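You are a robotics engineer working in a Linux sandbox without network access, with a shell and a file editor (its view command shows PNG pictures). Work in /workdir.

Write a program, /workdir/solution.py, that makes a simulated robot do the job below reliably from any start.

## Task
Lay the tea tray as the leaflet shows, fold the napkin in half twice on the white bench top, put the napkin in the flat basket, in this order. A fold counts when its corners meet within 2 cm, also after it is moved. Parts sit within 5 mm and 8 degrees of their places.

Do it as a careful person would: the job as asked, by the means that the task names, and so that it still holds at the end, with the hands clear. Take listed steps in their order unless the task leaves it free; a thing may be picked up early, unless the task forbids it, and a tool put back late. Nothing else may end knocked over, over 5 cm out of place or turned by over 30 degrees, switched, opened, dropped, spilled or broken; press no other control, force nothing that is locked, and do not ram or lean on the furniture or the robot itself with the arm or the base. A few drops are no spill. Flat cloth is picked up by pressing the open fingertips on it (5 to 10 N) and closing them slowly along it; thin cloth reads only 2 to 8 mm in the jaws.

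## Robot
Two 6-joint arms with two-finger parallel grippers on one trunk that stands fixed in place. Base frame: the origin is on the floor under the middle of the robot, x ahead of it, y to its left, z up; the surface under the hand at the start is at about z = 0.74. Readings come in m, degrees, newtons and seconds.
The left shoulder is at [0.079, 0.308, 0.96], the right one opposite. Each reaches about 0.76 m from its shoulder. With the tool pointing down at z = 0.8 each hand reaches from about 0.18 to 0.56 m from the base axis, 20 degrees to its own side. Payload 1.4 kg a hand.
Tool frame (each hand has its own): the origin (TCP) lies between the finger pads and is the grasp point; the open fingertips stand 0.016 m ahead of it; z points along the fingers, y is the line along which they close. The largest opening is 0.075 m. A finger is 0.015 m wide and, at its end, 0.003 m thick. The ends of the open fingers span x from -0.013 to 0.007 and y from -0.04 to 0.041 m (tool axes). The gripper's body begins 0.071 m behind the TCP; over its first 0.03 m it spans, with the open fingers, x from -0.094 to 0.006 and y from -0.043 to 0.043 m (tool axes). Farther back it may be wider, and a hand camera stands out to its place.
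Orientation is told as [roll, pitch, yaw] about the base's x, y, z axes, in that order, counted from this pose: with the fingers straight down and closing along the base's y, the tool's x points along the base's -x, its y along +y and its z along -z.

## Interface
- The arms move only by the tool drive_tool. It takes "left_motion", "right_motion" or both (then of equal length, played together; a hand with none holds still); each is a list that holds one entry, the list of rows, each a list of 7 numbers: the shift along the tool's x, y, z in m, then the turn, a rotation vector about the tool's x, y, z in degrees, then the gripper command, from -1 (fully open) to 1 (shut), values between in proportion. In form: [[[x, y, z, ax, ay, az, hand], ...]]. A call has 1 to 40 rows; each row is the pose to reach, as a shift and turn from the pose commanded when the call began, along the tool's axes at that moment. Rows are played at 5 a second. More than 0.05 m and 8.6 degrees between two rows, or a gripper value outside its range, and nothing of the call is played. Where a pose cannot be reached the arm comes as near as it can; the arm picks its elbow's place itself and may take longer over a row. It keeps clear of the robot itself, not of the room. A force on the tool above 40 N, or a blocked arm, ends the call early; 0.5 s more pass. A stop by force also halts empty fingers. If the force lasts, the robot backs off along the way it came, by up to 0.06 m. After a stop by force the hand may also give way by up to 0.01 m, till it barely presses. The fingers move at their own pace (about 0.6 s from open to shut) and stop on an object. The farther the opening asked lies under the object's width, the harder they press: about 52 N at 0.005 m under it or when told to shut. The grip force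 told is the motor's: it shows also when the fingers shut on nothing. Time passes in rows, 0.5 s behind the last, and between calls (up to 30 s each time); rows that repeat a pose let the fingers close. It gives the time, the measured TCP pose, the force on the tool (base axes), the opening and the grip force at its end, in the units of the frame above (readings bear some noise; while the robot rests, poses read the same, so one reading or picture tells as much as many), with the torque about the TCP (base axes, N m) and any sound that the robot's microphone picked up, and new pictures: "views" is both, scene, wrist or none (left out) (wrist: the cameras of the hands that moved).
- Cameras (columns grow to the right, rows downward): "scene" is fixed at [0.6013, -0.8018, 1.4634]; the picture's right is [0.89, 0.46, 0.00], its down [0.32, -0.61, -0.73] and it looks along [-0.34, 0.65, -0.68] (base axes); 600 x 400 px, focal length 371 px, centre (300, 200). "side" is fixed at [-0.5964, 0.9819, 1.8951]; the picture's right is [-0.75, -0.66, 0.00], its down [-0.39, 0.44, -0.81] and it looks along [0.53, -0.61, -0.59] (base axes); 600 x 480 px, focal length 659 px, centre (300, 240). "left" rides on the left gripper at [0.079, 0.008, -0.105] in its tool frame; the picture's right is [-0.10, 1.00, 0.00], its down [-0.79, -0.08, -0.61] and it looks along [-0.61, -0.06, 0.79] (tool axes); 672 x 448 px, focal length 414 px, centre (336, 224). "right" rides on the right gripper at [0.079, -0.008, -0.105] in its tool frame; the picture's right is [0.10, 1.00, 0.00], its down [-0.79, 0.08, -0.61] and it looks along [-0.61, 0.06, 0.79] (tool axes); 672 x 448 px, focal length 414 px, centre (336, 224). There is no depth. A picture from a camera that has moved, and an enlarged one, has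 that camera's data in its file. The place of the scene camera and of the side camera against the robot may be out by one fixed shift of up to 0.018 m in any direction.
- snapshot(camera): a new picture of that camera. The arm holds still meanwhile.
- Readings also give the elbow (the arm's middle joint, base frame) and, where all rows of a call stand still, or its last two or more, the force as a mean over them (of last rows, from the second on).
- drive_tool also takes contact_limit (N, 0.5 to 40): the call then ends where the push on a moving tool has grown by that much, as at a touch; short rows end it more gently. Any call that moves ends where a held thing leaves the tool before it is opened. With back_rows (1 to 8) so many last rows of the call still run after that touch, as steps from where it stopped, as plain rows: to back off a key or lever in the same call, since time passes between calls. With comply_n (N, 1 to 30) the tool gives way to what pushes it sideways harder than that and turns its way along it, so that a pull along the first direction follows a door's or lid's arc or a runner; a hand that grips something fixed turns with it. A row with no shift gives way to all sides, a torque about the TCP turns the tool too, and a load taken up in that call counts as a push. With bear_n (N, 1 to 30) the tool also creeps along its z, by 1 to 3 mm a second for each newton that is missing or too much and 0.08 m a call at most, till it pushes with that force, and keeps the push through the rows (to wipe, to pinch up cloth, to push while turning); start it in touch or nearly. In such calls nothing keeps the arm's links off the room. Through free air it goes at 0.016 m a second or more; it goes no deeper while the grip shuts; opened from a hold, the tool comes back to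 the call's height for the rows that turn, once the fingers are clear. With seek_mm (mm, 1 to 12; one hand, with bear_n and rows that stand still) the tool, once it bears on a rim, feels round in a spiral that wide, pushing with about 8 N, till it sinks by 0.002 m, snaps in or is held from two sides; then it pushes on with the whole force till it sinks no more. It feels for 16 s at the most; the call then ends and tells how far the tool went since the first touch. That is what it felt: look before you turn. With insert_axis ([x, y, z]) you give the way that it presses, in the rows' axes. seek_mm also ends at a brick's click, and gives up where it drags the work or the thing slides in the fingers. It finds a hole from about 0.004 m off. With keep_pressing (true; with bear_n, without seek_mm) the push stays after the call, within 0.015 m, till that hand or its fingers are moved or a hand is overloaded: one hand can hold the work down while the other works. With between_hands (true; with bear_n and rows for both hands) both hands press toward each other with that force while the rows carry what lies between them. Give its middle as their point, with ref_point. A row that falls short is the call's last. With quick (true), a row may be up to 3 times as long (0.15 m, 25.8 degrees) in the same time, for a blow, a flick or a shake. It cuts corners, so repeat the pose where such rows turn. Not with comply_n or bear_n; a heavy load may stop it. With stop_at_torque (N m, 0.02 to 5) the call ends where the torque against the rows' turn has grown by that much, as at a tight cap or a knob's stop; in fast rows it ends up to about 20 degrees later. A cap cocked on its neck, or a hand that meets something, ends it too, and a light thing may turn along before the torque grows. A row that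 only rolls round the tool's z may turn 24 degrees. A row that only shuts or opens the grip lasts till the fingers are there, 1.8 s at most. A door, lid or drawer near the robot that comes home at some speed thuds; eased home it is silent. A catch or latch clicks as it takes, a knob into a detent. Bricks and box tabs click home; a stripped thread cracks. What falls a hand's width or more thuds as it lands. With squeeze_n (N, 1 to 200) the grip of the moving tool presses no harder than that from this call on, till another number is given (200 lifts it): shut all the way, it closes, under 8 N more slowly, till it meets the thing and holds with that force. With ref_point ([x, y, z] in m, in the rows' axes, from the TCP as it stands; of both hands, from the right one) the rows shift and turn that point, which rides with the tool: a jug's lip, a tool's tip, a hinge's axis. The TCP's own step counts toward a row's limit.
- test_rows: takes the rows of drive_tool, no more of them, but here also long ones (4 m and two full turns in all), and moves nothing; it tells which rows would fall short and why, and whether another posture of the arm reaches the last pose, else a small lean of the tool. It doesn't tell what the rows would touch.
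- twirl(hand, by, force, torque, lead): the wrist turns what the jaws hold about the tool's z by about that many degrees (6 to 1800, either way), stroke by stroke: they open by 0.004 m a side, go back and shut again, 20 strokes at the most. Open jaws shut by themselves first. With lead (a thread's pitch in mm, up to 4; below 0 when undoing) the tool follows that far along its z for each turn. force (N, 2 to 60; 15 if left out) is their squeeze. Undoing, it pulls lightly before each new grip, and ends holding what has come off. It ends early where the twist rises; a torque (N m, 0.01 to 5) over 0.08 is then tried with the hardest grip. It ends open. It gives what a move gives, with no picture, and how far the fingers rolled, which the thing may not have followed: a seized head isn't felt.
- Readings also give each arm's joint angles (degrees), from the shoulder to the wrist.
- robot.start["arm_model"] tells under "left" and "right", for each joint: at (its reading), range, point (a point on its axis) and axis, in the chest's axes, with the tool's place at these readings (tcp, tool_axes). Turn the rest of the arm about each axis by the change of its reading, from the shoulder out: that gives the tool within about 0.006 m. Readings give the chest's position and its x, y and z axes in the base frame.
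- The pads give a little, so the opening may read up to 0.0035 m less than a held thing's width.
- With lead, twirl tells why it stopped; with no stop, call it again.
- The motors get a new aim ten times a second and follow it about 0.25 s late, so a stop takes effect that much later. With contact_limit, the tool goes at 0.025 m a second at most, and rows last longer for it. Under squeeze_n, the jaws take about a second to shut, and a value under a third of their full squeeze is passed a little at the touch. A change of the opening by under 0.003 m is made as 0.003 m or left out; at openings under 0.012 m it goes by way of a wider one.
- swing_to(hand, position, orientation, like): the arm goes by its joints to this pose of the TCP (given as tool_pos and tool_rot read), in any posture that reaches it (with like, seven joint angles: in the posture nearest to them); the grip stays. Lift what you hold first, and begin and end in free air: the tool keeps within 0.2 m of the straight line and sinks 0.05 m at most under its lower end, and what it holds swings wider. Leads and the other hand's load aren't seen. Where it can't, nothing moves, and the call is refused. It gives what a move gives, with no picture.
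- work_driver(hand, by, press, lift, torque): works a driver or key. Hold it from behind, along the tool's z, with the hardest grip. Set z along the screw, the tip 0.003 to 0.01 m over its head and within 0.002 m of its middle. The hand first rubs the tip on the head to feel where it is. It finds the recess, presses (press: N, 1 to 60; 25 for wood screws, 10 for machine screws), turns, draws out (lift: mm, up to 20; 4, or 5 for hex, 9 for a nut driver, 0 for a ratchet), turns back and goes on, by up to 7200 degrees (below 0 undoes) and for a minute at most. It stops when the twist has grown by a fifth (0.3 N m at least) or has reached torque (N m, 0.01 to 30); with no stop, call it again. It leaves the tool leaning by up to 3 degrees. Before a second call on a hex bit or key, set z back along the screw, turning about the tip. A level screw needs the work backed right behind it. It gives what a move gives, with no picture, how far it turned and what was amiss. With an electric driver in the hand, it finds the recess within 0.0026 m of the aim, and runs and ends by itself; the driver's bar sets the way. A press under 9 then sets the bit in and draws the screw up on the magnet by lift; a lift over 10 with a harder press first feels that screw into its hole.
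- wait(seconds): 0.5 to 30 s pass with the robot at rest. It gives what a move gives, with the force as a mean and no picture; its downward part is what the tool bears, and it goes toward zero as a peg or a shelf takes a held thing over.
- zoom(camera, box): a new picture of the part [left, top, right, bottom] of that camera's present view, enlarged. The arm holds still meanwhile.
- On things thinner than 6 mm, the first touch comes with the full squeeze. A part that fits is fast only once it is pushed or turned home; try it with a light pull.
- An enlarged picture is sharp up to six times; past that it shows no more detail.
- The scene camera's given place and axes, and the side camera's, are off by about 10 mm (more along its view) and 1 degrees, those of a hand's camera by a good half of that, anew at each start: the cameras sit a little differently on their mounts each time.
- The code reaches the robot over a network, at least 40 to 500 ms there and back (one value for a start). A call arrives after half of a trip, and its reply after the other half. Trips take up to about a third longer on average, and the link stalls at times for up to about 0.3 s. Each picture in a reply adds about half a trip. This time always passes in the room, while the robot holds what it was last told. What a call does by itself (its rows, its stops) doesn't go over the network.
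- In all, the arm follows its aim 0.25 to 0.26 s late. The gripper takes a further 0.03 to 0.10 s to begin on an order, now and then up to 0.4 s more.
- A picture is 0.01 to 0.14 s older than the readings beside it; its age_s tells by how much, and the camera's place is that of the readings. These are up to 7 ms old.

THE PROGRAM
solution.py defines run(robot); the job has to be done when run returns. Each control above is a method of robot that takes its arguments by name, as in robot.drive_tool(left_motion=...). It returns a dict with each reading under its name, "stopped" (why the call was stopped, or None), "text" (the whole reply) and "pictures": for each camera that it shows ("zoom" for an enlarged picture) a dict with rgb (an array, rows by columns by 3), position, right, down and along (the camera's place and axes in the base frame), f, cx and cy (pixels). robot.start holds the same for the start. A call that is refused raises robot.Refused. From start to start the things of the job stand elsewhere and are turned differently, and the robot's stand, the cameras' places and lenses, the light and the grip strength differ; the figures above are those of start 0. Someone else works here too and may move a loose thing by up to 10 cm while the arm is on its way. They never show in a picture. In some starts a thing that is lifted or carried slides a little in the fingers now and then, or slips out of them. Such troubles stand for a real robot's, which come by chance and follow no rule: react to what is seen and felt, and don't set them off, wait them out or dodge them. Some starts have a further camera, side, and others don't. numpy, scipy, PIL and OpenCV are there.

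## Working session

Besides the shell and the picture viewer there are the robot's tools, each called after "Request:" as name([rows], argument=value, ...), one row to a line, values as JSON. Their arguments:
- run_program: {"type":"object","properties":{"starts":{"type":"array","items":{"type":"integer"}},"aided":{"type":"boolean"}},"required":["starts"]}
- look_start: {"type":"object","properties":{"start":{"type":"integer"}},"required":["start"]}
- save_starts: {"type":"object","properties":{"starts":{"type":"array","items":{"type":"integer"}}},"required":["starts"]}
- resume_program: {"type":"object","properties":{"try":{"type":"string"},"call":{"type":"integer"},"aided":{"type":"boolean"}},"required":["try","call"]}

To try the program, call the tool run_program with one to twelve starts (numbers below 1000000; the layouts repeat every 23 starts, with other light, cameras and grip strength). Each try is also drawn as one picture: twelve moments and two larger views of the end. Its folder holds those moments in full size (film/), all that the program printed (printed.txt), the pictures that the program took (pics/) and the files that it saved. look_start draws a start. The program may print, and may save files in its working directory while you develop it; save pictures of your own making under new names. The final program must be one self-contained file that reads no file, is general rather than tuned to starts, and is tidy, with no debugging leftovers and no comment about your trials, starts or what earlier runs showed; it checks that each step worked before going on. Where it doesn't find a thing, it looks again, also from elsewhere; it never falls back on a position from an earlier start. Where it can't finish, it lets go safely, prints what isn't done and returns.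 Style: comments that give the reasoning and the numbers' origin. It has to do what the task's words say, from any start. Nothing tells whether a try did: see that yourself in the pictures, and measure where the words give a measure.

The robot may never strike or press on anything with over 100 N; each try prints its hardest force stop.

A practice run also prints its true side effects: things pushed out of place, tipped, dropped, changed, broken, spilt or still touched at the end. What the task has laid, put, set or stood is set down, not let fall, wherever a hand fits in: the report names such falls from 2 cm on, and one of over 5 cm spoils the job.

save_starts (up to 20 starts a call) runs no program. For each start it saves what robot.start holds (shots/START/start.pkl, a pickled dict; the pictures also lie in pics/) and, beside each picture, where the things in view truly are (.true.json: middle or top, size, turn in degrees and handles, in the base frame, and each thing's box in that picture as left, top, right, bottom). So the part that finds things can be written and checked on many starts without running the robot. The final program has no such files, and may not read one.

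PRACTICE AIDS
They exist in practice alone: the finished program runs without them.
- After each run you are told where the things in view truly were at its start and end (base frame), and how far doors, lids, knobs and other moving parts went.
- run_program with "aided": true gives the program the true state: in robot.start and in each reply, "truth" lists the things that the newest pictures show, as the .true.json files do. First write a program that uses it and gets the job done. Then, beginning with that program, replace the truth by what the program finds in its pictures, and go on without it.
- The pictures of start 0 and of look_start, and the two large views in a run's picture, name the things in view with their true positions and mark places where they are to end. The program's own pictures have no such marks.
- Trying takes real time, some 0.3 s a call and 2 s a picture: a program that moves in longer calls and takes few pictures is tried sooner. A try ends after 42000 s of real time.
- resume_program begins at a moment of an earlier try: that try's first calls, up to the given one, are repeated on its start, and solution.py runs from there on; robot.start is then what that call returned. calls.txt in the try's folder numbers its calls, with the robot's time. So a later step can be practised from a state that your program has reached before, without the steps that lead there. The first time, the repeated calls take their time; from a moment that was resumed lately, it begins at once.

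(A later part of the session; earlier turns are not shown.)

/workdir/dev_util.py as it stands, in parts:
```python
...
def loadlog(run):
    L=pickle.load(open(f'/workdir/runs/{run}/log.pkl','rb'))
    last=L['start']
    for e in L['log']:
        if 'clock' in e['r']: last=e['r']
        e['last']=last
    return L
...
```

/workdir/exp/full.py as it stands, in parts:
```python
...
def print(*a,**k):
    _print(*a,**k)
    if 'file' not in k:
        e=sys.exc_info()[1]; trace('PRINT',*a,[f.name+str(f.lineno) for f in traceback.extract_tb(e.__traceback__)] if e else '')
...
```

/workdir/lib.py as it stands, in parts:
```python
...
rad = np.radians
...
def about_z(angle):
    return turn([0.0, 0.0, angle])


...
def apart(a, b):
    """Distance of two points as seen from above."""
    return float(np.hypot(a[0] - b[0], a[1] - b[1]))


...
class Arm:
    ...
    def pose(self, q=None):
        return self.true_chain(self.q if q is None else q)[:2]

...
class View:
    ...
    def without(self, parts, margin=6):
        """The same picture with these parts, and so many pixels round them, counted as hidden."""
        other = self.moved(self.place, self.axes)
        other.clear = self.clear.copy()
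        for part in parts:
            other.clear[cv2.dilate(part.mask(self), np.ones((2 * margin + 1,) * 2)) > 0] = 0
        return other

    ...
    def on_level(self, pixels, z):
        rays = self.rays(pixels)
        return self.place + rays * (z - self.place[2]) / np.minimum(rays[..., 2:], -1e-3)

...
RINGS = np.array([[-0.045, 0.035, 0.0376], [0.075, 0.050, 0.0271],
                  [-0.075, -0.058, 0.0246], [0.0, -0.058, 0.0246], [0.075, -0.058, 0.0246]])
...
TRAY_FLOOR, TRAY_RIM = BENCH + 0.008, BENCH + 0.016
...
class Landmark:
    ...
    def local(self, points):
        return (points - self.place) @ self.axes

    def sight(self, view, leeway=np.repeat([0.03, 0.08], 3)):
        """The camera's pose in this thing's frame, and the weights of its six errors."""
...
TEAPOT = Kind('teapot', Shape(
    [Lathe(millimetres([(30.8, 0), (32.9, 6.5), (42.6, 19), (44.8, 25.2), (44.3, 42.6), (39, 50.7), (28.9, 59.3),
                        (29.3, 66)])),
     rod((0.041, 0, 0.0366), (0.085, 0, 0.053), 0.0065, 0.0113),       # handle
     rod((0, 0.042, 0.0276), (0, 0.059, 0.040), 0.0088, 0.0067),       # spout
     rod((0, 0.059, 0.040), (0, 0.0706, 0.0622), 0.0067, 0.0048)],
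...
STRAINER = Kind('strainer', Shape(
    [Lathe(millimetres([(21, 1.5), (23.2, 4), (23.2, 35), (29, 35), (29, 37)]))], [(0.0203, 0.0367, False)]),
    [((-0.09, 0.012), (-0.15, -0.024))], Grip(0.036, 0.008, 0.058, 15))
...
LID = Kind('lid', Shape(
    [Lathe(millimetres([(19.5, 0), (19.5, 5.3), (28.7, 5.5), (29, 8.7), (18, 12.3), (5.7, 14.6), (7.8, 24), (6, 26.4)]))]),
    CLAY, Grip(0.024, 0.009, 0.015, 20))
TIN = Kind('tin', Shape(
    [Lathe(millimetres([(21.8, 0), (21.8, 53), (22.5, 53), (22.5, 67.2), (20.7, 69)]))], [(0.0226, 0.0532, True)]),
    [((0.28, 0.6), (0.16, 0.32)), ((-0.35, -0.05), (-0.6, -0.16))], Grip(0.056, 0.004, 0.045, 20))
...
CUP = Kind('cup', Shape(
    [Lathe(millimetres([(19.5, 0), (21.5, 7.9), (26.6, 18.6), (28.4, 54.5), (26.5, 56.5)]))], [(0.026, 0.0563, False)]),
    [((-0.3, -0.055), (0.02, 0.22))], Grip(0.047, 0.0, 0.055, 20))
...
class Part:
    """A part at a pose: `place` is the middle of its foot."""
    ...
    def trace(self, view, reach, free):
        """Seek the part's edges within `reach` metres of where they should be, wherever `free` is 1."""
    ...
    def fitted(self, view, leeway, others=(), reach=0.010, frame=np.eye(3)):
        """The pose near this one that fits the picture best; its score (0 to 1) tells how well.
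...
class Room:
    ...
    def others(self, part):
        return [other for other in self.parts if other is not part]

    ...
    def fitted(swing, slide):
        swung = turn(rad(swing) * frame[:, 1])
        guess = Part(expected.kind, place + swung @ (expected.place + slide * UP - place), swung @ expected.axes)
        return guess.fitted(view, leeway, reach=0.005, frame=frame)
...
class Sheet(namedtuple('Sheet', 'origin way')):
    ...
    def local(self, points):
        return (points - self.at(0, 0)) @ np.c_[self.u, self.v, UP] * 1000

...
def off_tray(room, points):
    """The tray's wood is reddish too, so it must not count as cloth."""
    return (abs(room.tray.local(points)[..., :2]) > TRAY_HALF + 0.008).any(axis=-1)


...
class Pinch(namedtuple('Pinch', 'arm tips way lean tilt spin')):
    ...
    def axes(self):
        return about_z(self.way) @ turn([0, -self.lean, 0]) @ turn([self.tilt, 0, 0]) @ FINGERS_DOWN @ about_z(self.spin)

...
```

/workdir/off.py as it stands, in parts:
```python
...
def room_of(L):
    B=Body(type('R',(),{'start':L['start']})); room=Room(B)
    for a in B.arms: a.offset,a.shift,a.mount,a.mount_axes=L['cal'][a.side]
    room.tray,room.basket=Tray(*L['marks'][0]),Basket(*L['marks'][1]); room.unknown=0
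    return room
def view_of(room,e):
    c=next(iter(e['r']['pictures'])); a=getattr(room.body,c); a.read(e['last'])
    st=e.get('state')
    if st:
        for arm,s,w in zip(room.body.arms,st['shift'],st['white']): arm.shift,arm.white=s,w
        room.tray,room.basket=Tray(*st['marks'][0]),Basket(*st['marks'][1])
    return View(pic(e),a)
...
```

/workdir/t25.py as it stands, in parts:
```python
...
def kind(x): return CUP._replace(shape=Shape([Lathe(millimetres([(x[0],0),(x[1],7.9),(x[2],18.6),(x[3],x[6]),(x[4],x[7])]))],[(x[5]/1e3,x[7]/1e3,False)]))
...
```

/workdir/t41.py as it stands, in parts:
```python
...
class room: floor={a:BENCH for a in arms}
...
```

```bash
cd /workdir; sed -n '/HOP cup/,/FINAL/p' runs/051_start313/trace.txt | tail -18 | cut -c1-130; cat > t161.py <<'E'
import glob,re,numpy as np,collections
D=collections.defaultdict(list)
for f in sorted(glob.glob('runs/051*/trace.txt')+glob.glob('runs/047*/trace.txt')):
    part=None;k=0
    for l in open(f):
        w=l.split()
        if len(w)<2: continue
        if w[1]=='FINAL': break
        if w[1]=='HOP': part=w[2]+w[3][0]; k=0; tilt=w[-1]
        if w[1]=='ring' and w[2][0]=='[':
            k+=1; D[part,min(k,3)].append(eval(w[2])+[len(w)>3])
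for key in sorted(D):
    A=np.array(D[key]); print(key,len(A),'bare %.2f'%A[:,3].mean(),'z pct',np.percentile(A[:,2],[0,5,25,50,75,95,100]).round(),'xy',np.percentile(np.linalg.norm(A[:,:2],axis=1),[50,90,100]).round())
E
python3 t161.py; sed -n 1,140p src/35_calibrate.py
```

```text
314 before [-1.9,0.3,8.9]
318 down [1.1,-0.2,0.7] [-2.1,-1.,2.2]
321 ring [1.9,-2.4,0.6] 
321 CHECK cup 0.86 [-0.5,-0.4,-0.2] 0.0 0.0
321 HOP cup right True 1.8 [0.26,0.186,0.748] [(-15, 16), (60, 16)]
324 look cup 0.74 [-1.,2.4,-3.7]
328 look cup 0.63 [-0.6,-2.8,2.3]
331 grip cup 0.0534 [1.3,-0.4,0.7]
334 load 0.87 [-1.6,-0.2,1.1] [-0.7,-0.,0.]
336 load 0.94 [-0.9,-0.1,0.5] [-0.1,-0.1,0.]
336 ring [-1.6,5.7,-0.5] 
341 load 0.88 [-0.6,0.1,0.2] [0.1,-0.3,0.]
341 ring [-4.5,1.9,11.5] 
345 before [-0.3,-1.7,8.2]
347 down [0.1,0.2,2.2] [1.,1.5,1.5]
350 ring [-2.5,2.2,3.8] 
350 CHECK cup 0.73 [2.,2.6,0.7] 0.0 0.0
350 FINAL
('cupl', 1) 55 bare 0.00 z pct [-5. -2. -1. -1.  0.  1.  3.] xy [2. 5. 8.]
('cupl', 2) 55 bare 0.00 z pct [-5. -3. -1. -0.  0.  2.  3.] xy [2. 4. 8.]
('cupl', 3) 54 bare 0.13 z pct [-7. -2. -1. -0.  0.  2.  4.] xy [ 3.  5. 10.]
('cupr', 1) 21 bare 0.00 z pct [-2. -2. -0.  1.  3.  4.  5.] xy [6. 8. 9.]
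('cupr', 2) 21 bare 0.00 z pct [-1. -1.  0.  1.  4.  9. 12.] xy [5. 8. 8.]
('cupr', 3) 19 bare 0.00 z pct [-2. -1.  0.  1.  3.  4.  7.] xy [4. 6. 8.]
('lidr', 1) 1 bare 0.00 z pct [-1. -1. -1. -1. -1. -1. -1.] xy [1. 1. 1.]
('strainerl', 1) 2 bare 0.00 z pct [-1. -1. -1. -1. -0. -0. -0.] xy [2. 2. 2.]
('strainerr', 1) 3 bare 0.00 z pct [-2. -2. -1. -1. -1. -0. -0.] xy [3. 3. 3.]
('teapotl', 1) 26 bare 0.00 z pct [-2. -1. -1. -0.  0.  1.  3.] xy [ 2.  4. 26.]
('teapotl', 2) 26 bare 0.04 z pct [-3. -2. -1. -1.  0.  1.  3.] xy [ 2.  3. 25.]
('teapotl', 3) 26 bare 0.00 z pct [-2. -1. -0. -0.  0.  1.  2.] xy [ 2.  3. 25.]
('tinl', 1) 25 bare 0.00 z pct [-2. -2. -1.  0.  0.  1.  2.] xy [ 4.  6. 10.]
('tinl', 2) 25 bare 0.00 z pct [-2. -1.  0.  1.  1.  2.  3.] xy [3. 6. 9.]
('tinl', 3) 24 bare 0.04 z pct [-1. -1.  0.  1.  2.  6. 10.] xy [ 2.  5. 10.]
# ---------------------------------------------------------------- calibration

# The edge of a finger as its own camera sees it (tool frame, y from the finger's inner face):
# up the far side, across the tip, down the near side.
FINGER_EDGE = np.array([[-0.0478, 0.0020, -0.0332], [-0.0179, 0.0001, 0.0012], [-0.0054, 0.0002, 0.0155],
                        [0.0049, 0.0001, 0.0154], [0.0057, 0.0027, 0.0161], [0.0069, 0.0069, -0.0132],
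                        [0.0083, 0.0212, -0.0509]])
FINGER_SHADOW = np.vstack([FINGER_EDGE, [[0.009, 0.026, -0.066], [-0.02, 0.026, -0.075], [-0.06, 0.002, -0.06]]])

# The tray's rings in its own frame (x, y, radius of the 6 mm wide band's middle), from the
# leaflet's view from above: teapot, tin, three cups.
RINGS = np.array([[-0.045, 0.035, 0.0376], [0.075, 0.050, 0.0271],
                  [-0.075, -0.058, 0.0246], [0.0, -0.058, 0.0246], [0.075, -0.058, 0.0246]])
RING_LEVEL = BENCH + 0.012
TRAY_FLOOR, TRAY_RIM = BENCH + 0.008, BENCH + 0.016
TRAY_HALF = np.array([0.12, 0.10])
BASKET_HALF, BASKET_FLOOR, BASKET_RIM = 0.0955, BENCH + 0.004, BENCH + 0.028
SEARCH_STEP = 0.004

Sighting = namedtuple('Sighting', 'view landmark seen weights')


def finger_pixels(view, mount, mount_axes, shape=FINGER_EDGE):
    both = np.array([shape * [1, side, 1] + [0, side * view.gap / 2, 0] for side in (1, -1)])
    local = (both - mount) @ mount_axes
    return view.centre + view.f * local[..., :2] / local[..., 2:]


def find_mount(arm, views):
    """Set the camera's true place on the gripper from the dark fingers' outline in its pictures.

    The views must have the same opening. Each pixel's brightest value among them is used,
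    so that the fingers stand out wherever some picture has a light ground behind them.
    """
    bright = np.max([view.rgb.astype(np.float32).mean(axis=2) for view in views], axis=0)
    counts = [8, 4, 3, 2, 6, 12]
    piece = np.repeat(np.arange(6), counts)
    share = np.concatenate([0.05 + 0.9 * (np.arange(n) + 0.5) / n for n in counts])[:, None]
    mount, mount_axes = np.array(MOUNTS[arm.side][0]), turn(MOUNTS[arm.side][1])

    def outline(change):
        corners = finger_pixels(views[0], mount + change[:3], turn(change[3:]) @ mount_axes)
        way = corners[:, piece + 1] - corners[:, piece]
        normals = unit(way)[..., ::-1] * [[[1, -1]], [[-1, 1]]]
        return (corners[:, piece] + way * share).reshape(-1, 2), normals.reshape(-1, 2)

    def contrast(change):
        pixels, normals = outline(change)
        outer, inner = sample(bright, np.array([pixels + 6 * normals, pixels - 6 * normals])) + 8
        return np.clip(np.log(outer / inner), -0.3, 0.7).mean()

    sideways = np.arange(-0.016, 0.017, 0.002)
    change = max((np.r_[mount_axes @ [x, y, z], 0, 0, 0] for x in sideways for y in sideways
                  for z in np.arange(-0.016, 0.017, 0.004)), key=contrast)
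    for reach in (9, 6, 4, 3):
        pixels, normals = outline(change)
        steps, places = across(pixels, normals, reach)
        values = sample(bright, places)
        at, rise = peak_of((values[:, 3:] - values[:, :-3]) / values.max(axis=1, keepdims=True))
        edges = pixels + normals * (steps[0] + 0.5 * at + 0.75)[:, None]
        good = (rise > 0.12) & (values[:, :3].mean(axis=1) < 0.7 * values[:, -3:].mean(axis=1)) & (pixels[:, 1] < 360)

        def misfit(x):
            p, n = outline(x)
            return np.r_[((edges - p) * n).sum(axis=1)[good] / 0.4, x[:3] / 0.005, x[3:] / 0.007]
        fit = least_squares(misfit, change, loss='soft_l1', x_scale=0.001)
        change = fit.x
    if (abs(fit.fun[:-6]) < 2).sum() < 40:
        raise Trouble(f'the {arm.side} fingers are not clear in their camera')
    arm.mount, arm.mount_axes = mount + change[:3], turn(change[3:]) @ mount_axes


class Landmark:
    """A rigid thing lying on the bench, by which a camera can tell where it is."""
    level = BENCH

    def __init__(self, x, y, yaw):
        self.place, self.yaw = np.array([x, y, self.level]), yaw
        self.axes = about_z(yaw)

    def local(self, points):
        return (points - self.place) @ self.axes

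    def sight(self, view, leeway=np.repeat([0.03, 0.08], 3)):
        """The camera's pose in this thing's frame, and the weights of its six errors."""
        seen = view.moved(self.local(view.place), self.axes.T @ view.axes)
        change = self.rough_change(seen, leeway)
        for reach in self.reaches:
            seen = seen.changed(change)
            misses = self.measure(seen, reach)
            fit = least_squares(lambda x: np.r_[misses(seen.changed(x)), x / leeway], np.zeros(6),
                                loss='soft_l1', x_scale=0.01)
            change = fit.x
        if np.median(abs(fit.fun[:-6])) > 0.8:
            raise Trouble('the landmark does not fit')
        # The joints' play (0.6 mm, 0.15 degrees) comes on top of what the picture leaves open.
        spread = np.linalg.inv(fit.jac.T @ fit.jac) + np.diag(np.repeat([0.0006, 0.0026], 3) ** 2)
        return Sighting(view, self, seen.changed(change), np.linalg.inv(np.linalg.cholesky(spread)))

    @classmethod
    def best_match(cls, grid, yaws, scales, score_for):
        """The highest of score_for(places of a kernel in the thing's frame) over the grid, and the thing there."""
        around = grid_over([-0.16, -0.16], [0.161, 0.161], SEARCH_STEP)
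        best = (-1.0, None)
        for yaw in rad(yaws):
            for scale in scales:
                score = sum(cv2.filter2D(image, -1, (part / part.sum()).astype(np.float32), borderType=0)
                            for image, part in score_for(around @ about_z(yaw)[:2, :2] / scale))
                at = np.unravel_index(score.argmax(), score.shape)
                if score[at] > best[0]:
                    best = (float(score[at]), cls(*grid[at], yaw))
        return best


def goldness(view):
    red, green, blue = np.moveaxis(view.colour, -1, 0)
    return np.maximum(0, np.minimum(green - blue, 2.2 * (green - 0.55 * red)))


def off_rings(points):
    """Signed distance of tray-frame points from the nearest ring's middle line."""
    misses = np.linalg.norm(points[..., None, :2] - RINGS[:, :2], axis=-1) - RINGS[:, 2]
    return np.take_along_axis(misses, abs(misses).argmin(axis=-1)[..., None], -1)[..., 0]


class Tray(Landmark):
    level, reaches = RING_LEVEL, (0.009, 0.007, 0.007)

    def ring(self, index):
        """The spot on the tray's floor in the middle of a ring."""
        return at_height(self.place + self.axes @ [*RINGS[index, :2], 0], TRAY_FLOOR)

    @classmethod
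    def search(cls, view, yaws=range(0, 360, 5)):
        """Best match of gold rings on a dark ground in this view: (score up to 1, tray)."""
        grid = grid_over([0.0, -0.4], [0.8, 0.9], SEARCH_STEP)
        gold = ramp(goldness(view), 0.08, 0.2)
        dark = ramp(view.colour.max(axis=2), 0.75, 0.5) * (1 - gold)
        gold, dark = (view.from_above(image, grid, RING_LEVEL) for image in (gold, dark))
        gold_nearby = cv2.GaussianBlur(cv2.dilate(gold, np.ones((2, 2))), (0, 0), 0.8)
```

```bash
cd /workdir; cat t156.py; sed -n 140,200p src/35_calibrate.py; cat src/30_view.py | sed -n 1,133p
```

```text
from off import *
import sys
# t156.py RUN : parts against their places by the last truth
for d in sorted(glob.glob(f'runs/{sys.argv[1]}_start*')):
    L=loadlog(d[5:]); last={}
    for e in L['log']:
        T=e['r'].get('truth',[]); cups=[t for t in T if 'cup' in t['name']]
        for t in T: last[t['name']]=t
        if len(cups)==3: last['cups']=cups
    tr=last['tea tray']; A=about_z(rad(tr['yaw'])); loc=lambda t:((np.array(t['centre'])-tr['centre'])@A)[:2]
    def foot(t): return loc(t)
    o=[f"pot {((loc(last['tea strainer'])-RINGS[0,:2])*1e3).round()} {last['clay teapot']['yaw']-tr['yaw']:.0f} t{last['clay teapot']['tilt']}",
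       f"str t{last['tea strainer']['tilt']} lid {((loc(last['teapot lid'])-loc(last['tea strainer']))*1e3).round()} t{last['teapot lid']['tilt']}",
       f"tin {((loc(last['tea tin'])-RINGS[1,:2])*1e3).round()} {last['tea tin']['yaw']-tr['yaw']:.0f} t{last['tea tin']['tilt']}"]
    for c in last['cups']:
        m=min((loc(c)-r[:2] for r in RINGS[2:]),key=np.linalg.norm); o.append(f"{(m*1e3).round()} t{c['tilt']}")
    print(d[-3:],*o,sep=' | ')
        gold_nearby = cv2.GaussianBlur(cv2.dilate(gold, np.ones((2, 2))), (0, 0), 0.8)

        def score_for(local):
            miss = abs(off_rings(local))
            return ((0.65 * gold_nearby, miss < 0.003),
                    (0.35 * dark - 0.8 * gold, (miss > 0.010) & (abs(local) < TRAY_HALF - 0.006).all(axis=-1)))
        return cls.best_match(grid, yaws, (0.93, 1.0, 1.07), score_for)

    @staticmethod
    def rough_change(seen, leeway):
        gold = np.argwhere((goldness(seen) > 0.14) & (seen.clear > 0))[:, ::-1] + 0.5
        gold = gold[abs(off_rings(seen.on_level(gold, 0))) < 0.016]
        if len(gold) < 150:
            raise Trouble('no rings in view')
        gold = gold[::len(gold) // 600 + 1]
        return least_squares(lambda x: np.r_[off_rings(seen.changed(x).on_level(gold, 0)) / 0.003, x / leeway],
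                             np.zeros(6), loss='cauchy', x_scale=0.01).x

    @staticmethod
    def measure(seen, reach):
        """Find the rings' middle lines; gives the function that tells a camera pose's misfit to them."""
        angles = np.arange(48) * np.pi / 24
        rings = np.repeat(RINGS, 48, axis=0)
        outward = np.tile(np.c_[np.cos(angles), np.sin(angles), 0 * angles], (5, 1))
        middles = rings * [1, 1, 0] + outward * rings[:, 2:]
        steps = np.arange(-reach, reach + 1e-6, 0.0003)
        pixels = seen.pixels(middles[:, None] + outward[:, None] * steps[:, None])
        shown = seen.shows(pixels)
        gold = sample(goldness(seen), pixels) * shown
        top = gold.max(axis=1, keepdims=True) + 1e-6
        band = ramp(gold / top, 0.35, 0.65)
        width, middle = band.sum(axis=1) * 0.0003, (band * steps).sum(axis=1) / (band.sum(axis=1) + 1e-6)
        ends = (sample(seen.colour.max(axis=2), pixels) * shown)[:, [0, -1]].max(axis=1)
        whole = (shown | (abs(steps - middle[:, None]) > width[:, None] / 2 + 0.0006)).all(axis=1)
        good = whole & (top[:, 0] > 0.1) & (band[:, [0, -1]].max(axis=1) == 0) & (width > 0.004) & (width < 0.009) & (ends < 0.8)
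        if good.sum() < 12:
            raise Trouble('too little of the rings in view')
        found, rings = seen.pixels(middles + outward * middle[:, None])[good], rings[good]
        return lambda view: (np.linalg.norm((view.on_level(found, 0) - rings)[:, :2], axis=1) - rings[:, 2]) / 0.0005


class Basket(Landmark):
    reaches = (22, 10, 5, 3)

    @classmethod
    def search(cls, view, yaws=range(-45, 45, 5)):
        """Best match of a tan square in this view: (score up to 1, basket)."""
        grid = grid_over([0.0, -0.9], [0.8, 0.5], SEARCH_STEP)
        tan = view.from_above(ramp(goldness(view) / view.colour.max(axis=2), 0.12, 0.22), grid, BENCH + 0.016)

        def score_for(local):
            out = abs(local).max(axis=-1) - BASKET_HALF
            return (tan, out < 0), (-0.7 * tan, (out > 0.008) & (out < 0.024))
        return cls.best_match(grid, yaws, (1.05,), score_for)

    @staticmethod
    def rough_change(seen, leeway):
        return np.zeros(6)

    @staticmethod
    def measure(seen, reach):
# ---------------------------------------------------------------- pictures

class View:
    """A hand camera's picture; its pose follows the arm's calibration."""

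    def __init__(self, picture, arm):
        self.rgb = np.asarray(picture['rgb'])[..., :3]
        self.f, self.centre = picture['f'], np.array([picture['cx'], picture['cy']])
        self.size = np.array(self.rgb.shape[1::-1])
        self.place = np.array(picture['position'], float)
        self.axes = squared_up(np.array([picture['right'], picture['down'], picture['along']]).T)
        self.arm, self.source = arm, self
        tool = self.axes @ turn(MOUNTS[arm.side][1]).T
        self.q, self.gap = arm.joints_read_at(self.place - tool @ MOUNTS[arm.side][0], tool), arm.gap
        self.recalibrate()

    def recalibrate(self):
        place, axes = self.arm.pose(self.q)
        self.place, self.axes = place + axes @ self.arm.mount, axes @ self.arm.mount_axes

    def moved(self, place, axes):
        """The same picture, taken for one from another camera pose."""
        other = copy(self)
        other.place, other.axes = place, axes
        return other

    def without(self, parts, margin=6):
        """The same picture with these parts, and so many pixels round them, counted as hidden."""
        other = self.moved(self.place, self.axes)
        other.clear = self.clear.copy()
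        for part in parts:
            other.clear[cv2.dilate(part.mask(self), np.ones((2 * margin + 1,) * 2)) > 0] = 0
        return other

    def changed(self, change):
        return self.moved(self.place + change[:3], turn(change[3:]) @ self.axes)

    def pixels(self, points):
        local = (np.asarray(points) - self.place) @ self.axes
        return self.centre + self.f * local[..., :2] / np.maximum(local[..., 2:], 1e-3)

    def edge(self, points, ways, outward):
        """Pixels of points on edges that run along `ways`, and the edges' outward normals in the picture."""
        pixels = self.pixels(points)
        normals = unit(self.pixels(points + 1e-4 * ways) - pixels + 1e-12)[:, ::-1] * [1, -1]
        return pixels, normals * np.sign(((self.pixels(points + 1e-4 * outward) - pixels) * normals).sum(axis=1))[:, None]

    def rays(self, pixels):
        local = (np.asarray(pixels, float) - self.centre) / self.f
        return np.concatenate([local, np.ones_like(local[..., :1])], axis=-1) @ self.axes.T

    def on_level(self, pixels, z):
        rays = self.rays(pixels)
        return self.place + rays * (z - self.place[2]) / np.minimum(rays[..., 2:], -1e-3)

    def inside(self, pixels, margin=2):
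        return ((pixels > margin) & (pixels < self.size - margin)).all(axis=-1)

    @cached_property
    def clear(self):
        """1 where the picture shows the room, 0 where the camera's own gripper is in the way."""
        mask = np.ones(self.rgb.shape[:2], np.uint8)
        outlines = finger_pixels(self, self.arm.mount, self.arm.mount_axes, FINGER_SHADOW)
        for outline in outlines:
            cv2.fillPoly(mask, [np.round(outline).astype(np.int32)], 0)
        mask[int(outlines[:, 0, 1].min()) - 45:] = 0
        return cv2.erode(mask, np.ones((5, 5), np.uint8)).astype(np.float32)

    def shows(self, pixels, margin=2):
        return self.inside(pixels, margin) & (sample(self.clear, pixels) > 0.99)

    @cached_property
    def white(self):
        """The colour of the white bench in this picture."""
        pixels = grid_over([2, 2], self.size, 4)
        spots = self.on_level(pixels, BENCH)
        on_bench = (spots[..., 0] > 0.2) & (spots[..., 0] < 0.85) & (abs(spots[..., 1]) < 0.75) & self.shows(pixels)
        some = sample(self.rgb, pixels)[on_bench].astype(np.float32) + 2
        grey = some[(some.min(axis=1) > 0.8 * some.max(axis=1)) & (some[:, 1] > 0.45 * self.arm.white[1])]
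        if len(grey) > 500:
            # Where the bench is overexposed it tells nothing of the cast, which then stays as it was.
            bench = grey[grey[:, 1] >= np.percentile(grey[:, 1], 50)]
            unclipped = bench[bench.max(axis=1) < 252]
            cast = np.median(unclipped, axis=0) if len(unclipped) > 200 else self.arm.white
            self.arm.white = cast * np.median(bench[:, 1]) / cast[1]
        return self.arm.white

    @property
    def colour(self):
        return balanced(self.source)

    def from_above(self, image, grid, z):
        """An image of this view, redrawn on a grid of places (..., 2) at height z; 0 where unseen."""
        pixels = self.pixels(np.concatenate([grid, np.full(grid.shape[:-1] + (1,), z)], axis=-1))
        return sample(image * self.clear, pixels) * self.inside(pixels)


@lru_cache(maxsize=3)
def balanced(view):
    """A picture with its cast and exposure taken out: the white bench is about (1, 1, 1)."""
    return np.minimum((view.rgb.astype(np.float32) + 2) / view.white, 257 / view.white.max())


def grid_over(low, high, step):
    return np.stack(np.meshgrid(np.arange(low[0], high[0], step), np.arange(low[1], high[1], step),
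                                indexing='ij'), axis=-1)


def ramp(values, zero, one):
    return np.clip((values - zero) / (one - zero), 0, 1).astype(np.float32)


def sample(image, pixels):
    """Image values at sub-pixel places; the last axis is the colour, if there is one."""
    where = np.asarray(pixels, np.float32).reshape(-1, pixels.shape[-2], 2) - 0.5
    values = cv2.remap(image, where, None, cv2.INTER_LINEAR, borderMode=cv2.BORDER_REPLICATE)
    return values.reshape(pixels.shape[:-1] + image.shape[2:])


def peak_of(curves):
    """Sub-sample place and height of each row's highest point."""
    rows = np.arange(len(curves))
    best = curves[:, 1:-1].argmax(axis=1) + 1
    a, b, c = curves[rows, best - 1], curves[rows, best], curves[rows, best + 1]
    return best + np.clip(0.5 * (a - c) / np.minimum(a - 2 * b + c, -1e-9), -0.5, 0.5), b


def across(pixels, normals, reach):
    """Half-pixel steps along the normals, and the places that they lead to."""
    steps = np.arange(-reach, reach + 0.25, 0.5)
    return steps, pixels[:, None] + normals[:, None] * steps[:, None]
```

```bash
cd /workdir; cat > t162.py <<'E'
from off import *
import sys
K={k.name:k for k in(TEAPOT,TIN,CUP,LID,STRAINER)}; NAME={'teapot':'clay teapot','tin':'tea tin','cup':'small cup'}
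def sighting(room,view,ring,zl):
    for shown in (view.without(room.parts, 1), view):
        with suppress(Trouble):
            seen = room.tray.sight(shown, np.array([0.005, 0.005, zl, 0.005, 0.005, 0.008])).seen
            return view.place + view.axes @ seen.axes.T @ (room.tray.local(room.tray.ring(ring)) - seen.place)
R=[]
for d in sorted(glob.glob(f'runs/{sys.argv[1]}_start*')):
    L=loadlog(d[5:]); room=room_of(L); final=False
    for l in open(d+'/trace.txt'):
        w=l.split()
        if len(w)>1 and w[1]=='FINAL': final=True
        if len(w)<5 or w[1]!='CHECK' or w[2] not in NAME: continue
        e=L['log'][int(w[0])-1]
        if 'state' not in e: continue
        v=view_of(room,e); room.parts=[Part(K[n],p,a) for n,p,a in e['state']['parts']]
        cand=[p for p in room.parts if p.kind.name==w[2] and not off_tray(room,p.place)]
        look=v.on_level(np.array([[336,150.]]),TRAY_FLOOR+.03)[0]
        part=min(cand,key=lambda p:apart(p.place,look)) if final else min(cand,key=lambda p:apart(p.place,v.arm.pose(v.q)[0]))
        ring=int(np.argmin([apart(room.tray.ring(i),part.place) for i in range(5)]))
        T=e['r'].get('truth',[]); tr=[t for t in T if t['name']=='tea tray']; ts=[t for t in T if t['name']==NAME[w[2]]]
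        if not tr or not ts: continue
        tr=tr[0]; A=about_z(rad(tr['yaw']))
        def loc(t):
            c=np.array(t['centre'])
            if w[2]=='teapot': c=c-about_z(rad(t['yaw']))@[.022,.0145,0]
            return ((c-tr['centre'])@A)[:2]-RINGS[ring,:2]
        t=min(ts,key=lambda t:np.linalg.norm(loc(t))); true=loc(t)*1e3
        if np.linalg.norm(true)>20: continue
        out=[]
        for zl,clip in((.0015,1),(.0015,.002),(.0003,1)):
            g=sighting(room,v,ring,zl)
            if g is None: out.append([np.nan]*3); continue
            dz=g[2]-TRAY_FLOOR; g=v.place+(g-v.place)*(TRAY_FLOOR+np.clip(dz,-clip,clip)-v.place[2])/(g[2]-v.place[2])
            s=Part(part.kind,g,part.axes).fitted(v,np.array([.005,.005,.001,1e-3,1e-3,.1 if w[2]=='teapot' else 1e-3]),room.others(part),reach=.005)
            out.append([np.linalg.norm(((s.place-g)@room.tray.axes)[:2]*1e3-true),s.score,dz*1e3])
            if clip==.002:
                s2=Part(part.kind,g,part.axes).fitted(v,np.array([.005,.005,.001,.1,.1,.1 if w[2]=='teapot' else 1e-3]),room.others(part),reach=.005)
                ln=np.degrees(np.arccos(min(1,s2.axes[2,2]))),s2.score
        R.append((w[2],final,*np.ravel(out),*ln))
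        if final and w[2]=='teapot' or t['tilt']>2 or ln[0]>4 or np.nanmax(np.array(out)[:,0])>3.5: print(d[-3:],w[0],w[2],'F'*final,'true',true.round(),'tilt',t['tilt'],*[np.round(o,2) for o in out],'lean %.1f %.2f'%ln,flush=True)
for k in NAME:
    for f in(0,1):
        A=np.array([r[2:] for r in R if r[0]==k and r[1]==f]); print(k,f,len(A),'rms',np.sqrt(np.nanmean(A[:,[0,3,6]]**2,0)).round(1),'max',np.nanmax(A[:,[0,3,6]],0).round(1),'lean',np.percentile(A[:,9],[50,90,100]).round(1))
E
time python3 t162.py 051
```

```text
299 351 teapot F true [ 2. -0.] tilt 0 [9.52 0.64 6.83] [8.12 0.62 6.83] [ 5.04  0.49 13.71] lean 3.8 0.66
299 400 teapot F true [2. 2.] tilt 0 [ 3.29  0.65 -1.38] [ 3.29  0.65 -1.38] [3.76 0.6  7.82] lean 3.9 0.68
300 531 teapot F true [3. 0.] tilt 0 [2.95 0.66 5.21] [2.66 0.67 5.21] [ 2.41  0.66 -1.2 ] lean 1.5 0.66
300 584 teapot F true [3. 1.] tilt 0 [1.36 0.65 0.72] [1.36 0.65 0.72] [ 1.34  0.65 -0.12] lean 0.9 0.68
300 615 teapot F true [ 0. -3.] tilt 0 [2.01 0.73 4.71] [2.11 0.73 4.71] [1.14 0.72 1.16] lean 0.8 0.74
301 416 teapot F true [ 3. -2.] tilt 0 [1.39 0.62 0.8 ] [1.39 0.62 0.8 ] [1.09 0.61 0.03] lean 2.5 0.68
304 400 teapot F true [1. 1.] tilt 0 [ 2.18  0.62 -8.55] [ 3.94  0.69 -8.55] [ 3.75  0.69 -4.42] lean 0.7 0.67
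306 361 teapot F true [-1. -4.] tilt 0 [4.86 0.61 6.62] [3.82 0.63 6.62] [3.55 0.63 0.78] lean 2.9 0.68
310 426 teapot F true [-1. -0.] tilt 0 [ 0.88  0.62 -0.03] [ 0.88  0.62 -0.03] [0.84 0.62 0.12] lean 0.7 0.60
311 412 teapot F true [-1.  1.] tilt 0 [  2.12   0.46 -12.18] [  0.5    0.66 -12.18] [ 1.11  0.66 -0.56] lean 3.9 0.69
312 241 tin  true [2. 0.] tilt 0 [ 1.01  0.88 -0.23] [ 1.01  0.88 -0.23] [0.94 0.87 1.04] lean 4.6 0.97
312 381 teapot F true [ 0. -2.] tilt 0 [3.66 0.66 7.59] [3.52 0.68 7.59] [ 3.18  0.67 -2.81] lean 2.5 0.67
312 385 cup F true [ 1. -3.] tilt 0 [  4.94   0.66 -14.31] [  8.26   0.82 -14.31] [ 5.24  0.16 12.25] lean 6.0 0.74
312 417 cup F true [ 2. -2.] tilt 0 [  3.39   0.46 -23.65] [  4.66   0.83 -23.65] [1.5  0.14 7.25] lean 2.5 0.83
313 350 cup  true [ 1. -2.] tilt 9 [5.32 0.73 3.84] [5.94 0.7  3.84] [5.24 0.74 3.08] lean 5.0 0.89
313 353 teapot F true [-1.  0.] tilt 0 [ 2.06  0.66 -5.05] [ 2.8   0.68 -5.05] [5.38 0.66 7.65] lean 0.9 0.67
313 357 cup F true [ 1. -2.] tilt 0 [3.5  0.86 0.27] [3.5  0.86 0.27] [3.55 0.86 0.41] lean 0.2 0.88
315 334 teapot F true [1. 1.] tilt 0 [ 6.27  0.51 13.53] [ 8.56  0.65 13.53] [ 6.55  0.54 14.52] lean 0.9 0.65
315 384 teapot F true [1. 2.] tilt 0 [ 1.61  0.58 -6.09] [ 0.82  0.67 -6.09] [4.2  0.65 7.77] lean 0.8 0.67
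318 399 teapot F true [-1. -1.] tilt 0 [ 3.76  0.58 12.71] [ 6.31  0.7  12.71] [ 5.3   0.53 16.92] lean 0.5 0.69
318 401 tin F true [1. 2.] tilt 0 [4.09 0.79 8.87] [0.81 0.94 8.87] [5.12 0.76 8.06] lean 3.2 0.79
319 370 teapot F true [-1. -1.] tilt 0 [2.21 0.64 1.67] [2.21 0.64 1.67] [ 2.28  0.64 -0.08] lean 1.4 0.64
teapot 0 19 rms [1.2 1.2 1.2] max [2.5 2.5 2.7] lean [0.4 0.9 2.1]
teapot 1 16 rms [3.8 4.  3.6] max [9.5 8.6 6.6] lean [1.1 3.8 3.9]
tin 0 12 rms [1.2 1.1 1.1] max [1.8 1.8 1.9] lean [1.3 3.8 4.6]
tin 1 12 rms [1.7 1.  1.8] max [4.1 1.6 5.1] lean [0.8 3.3 3.4]
cup 0 36 rms [1.8 1.8 1.8] max [5.3 5.9 5.2] lean [0.8 2.  5. ]
cup 1 25 rms [2.1 2.6 2.1] max [4.9 8.3 5.2] lean [0.5 2.4 6. ]
real	1m28.676s
user	1m21.331s
sys	0m0.623s
```

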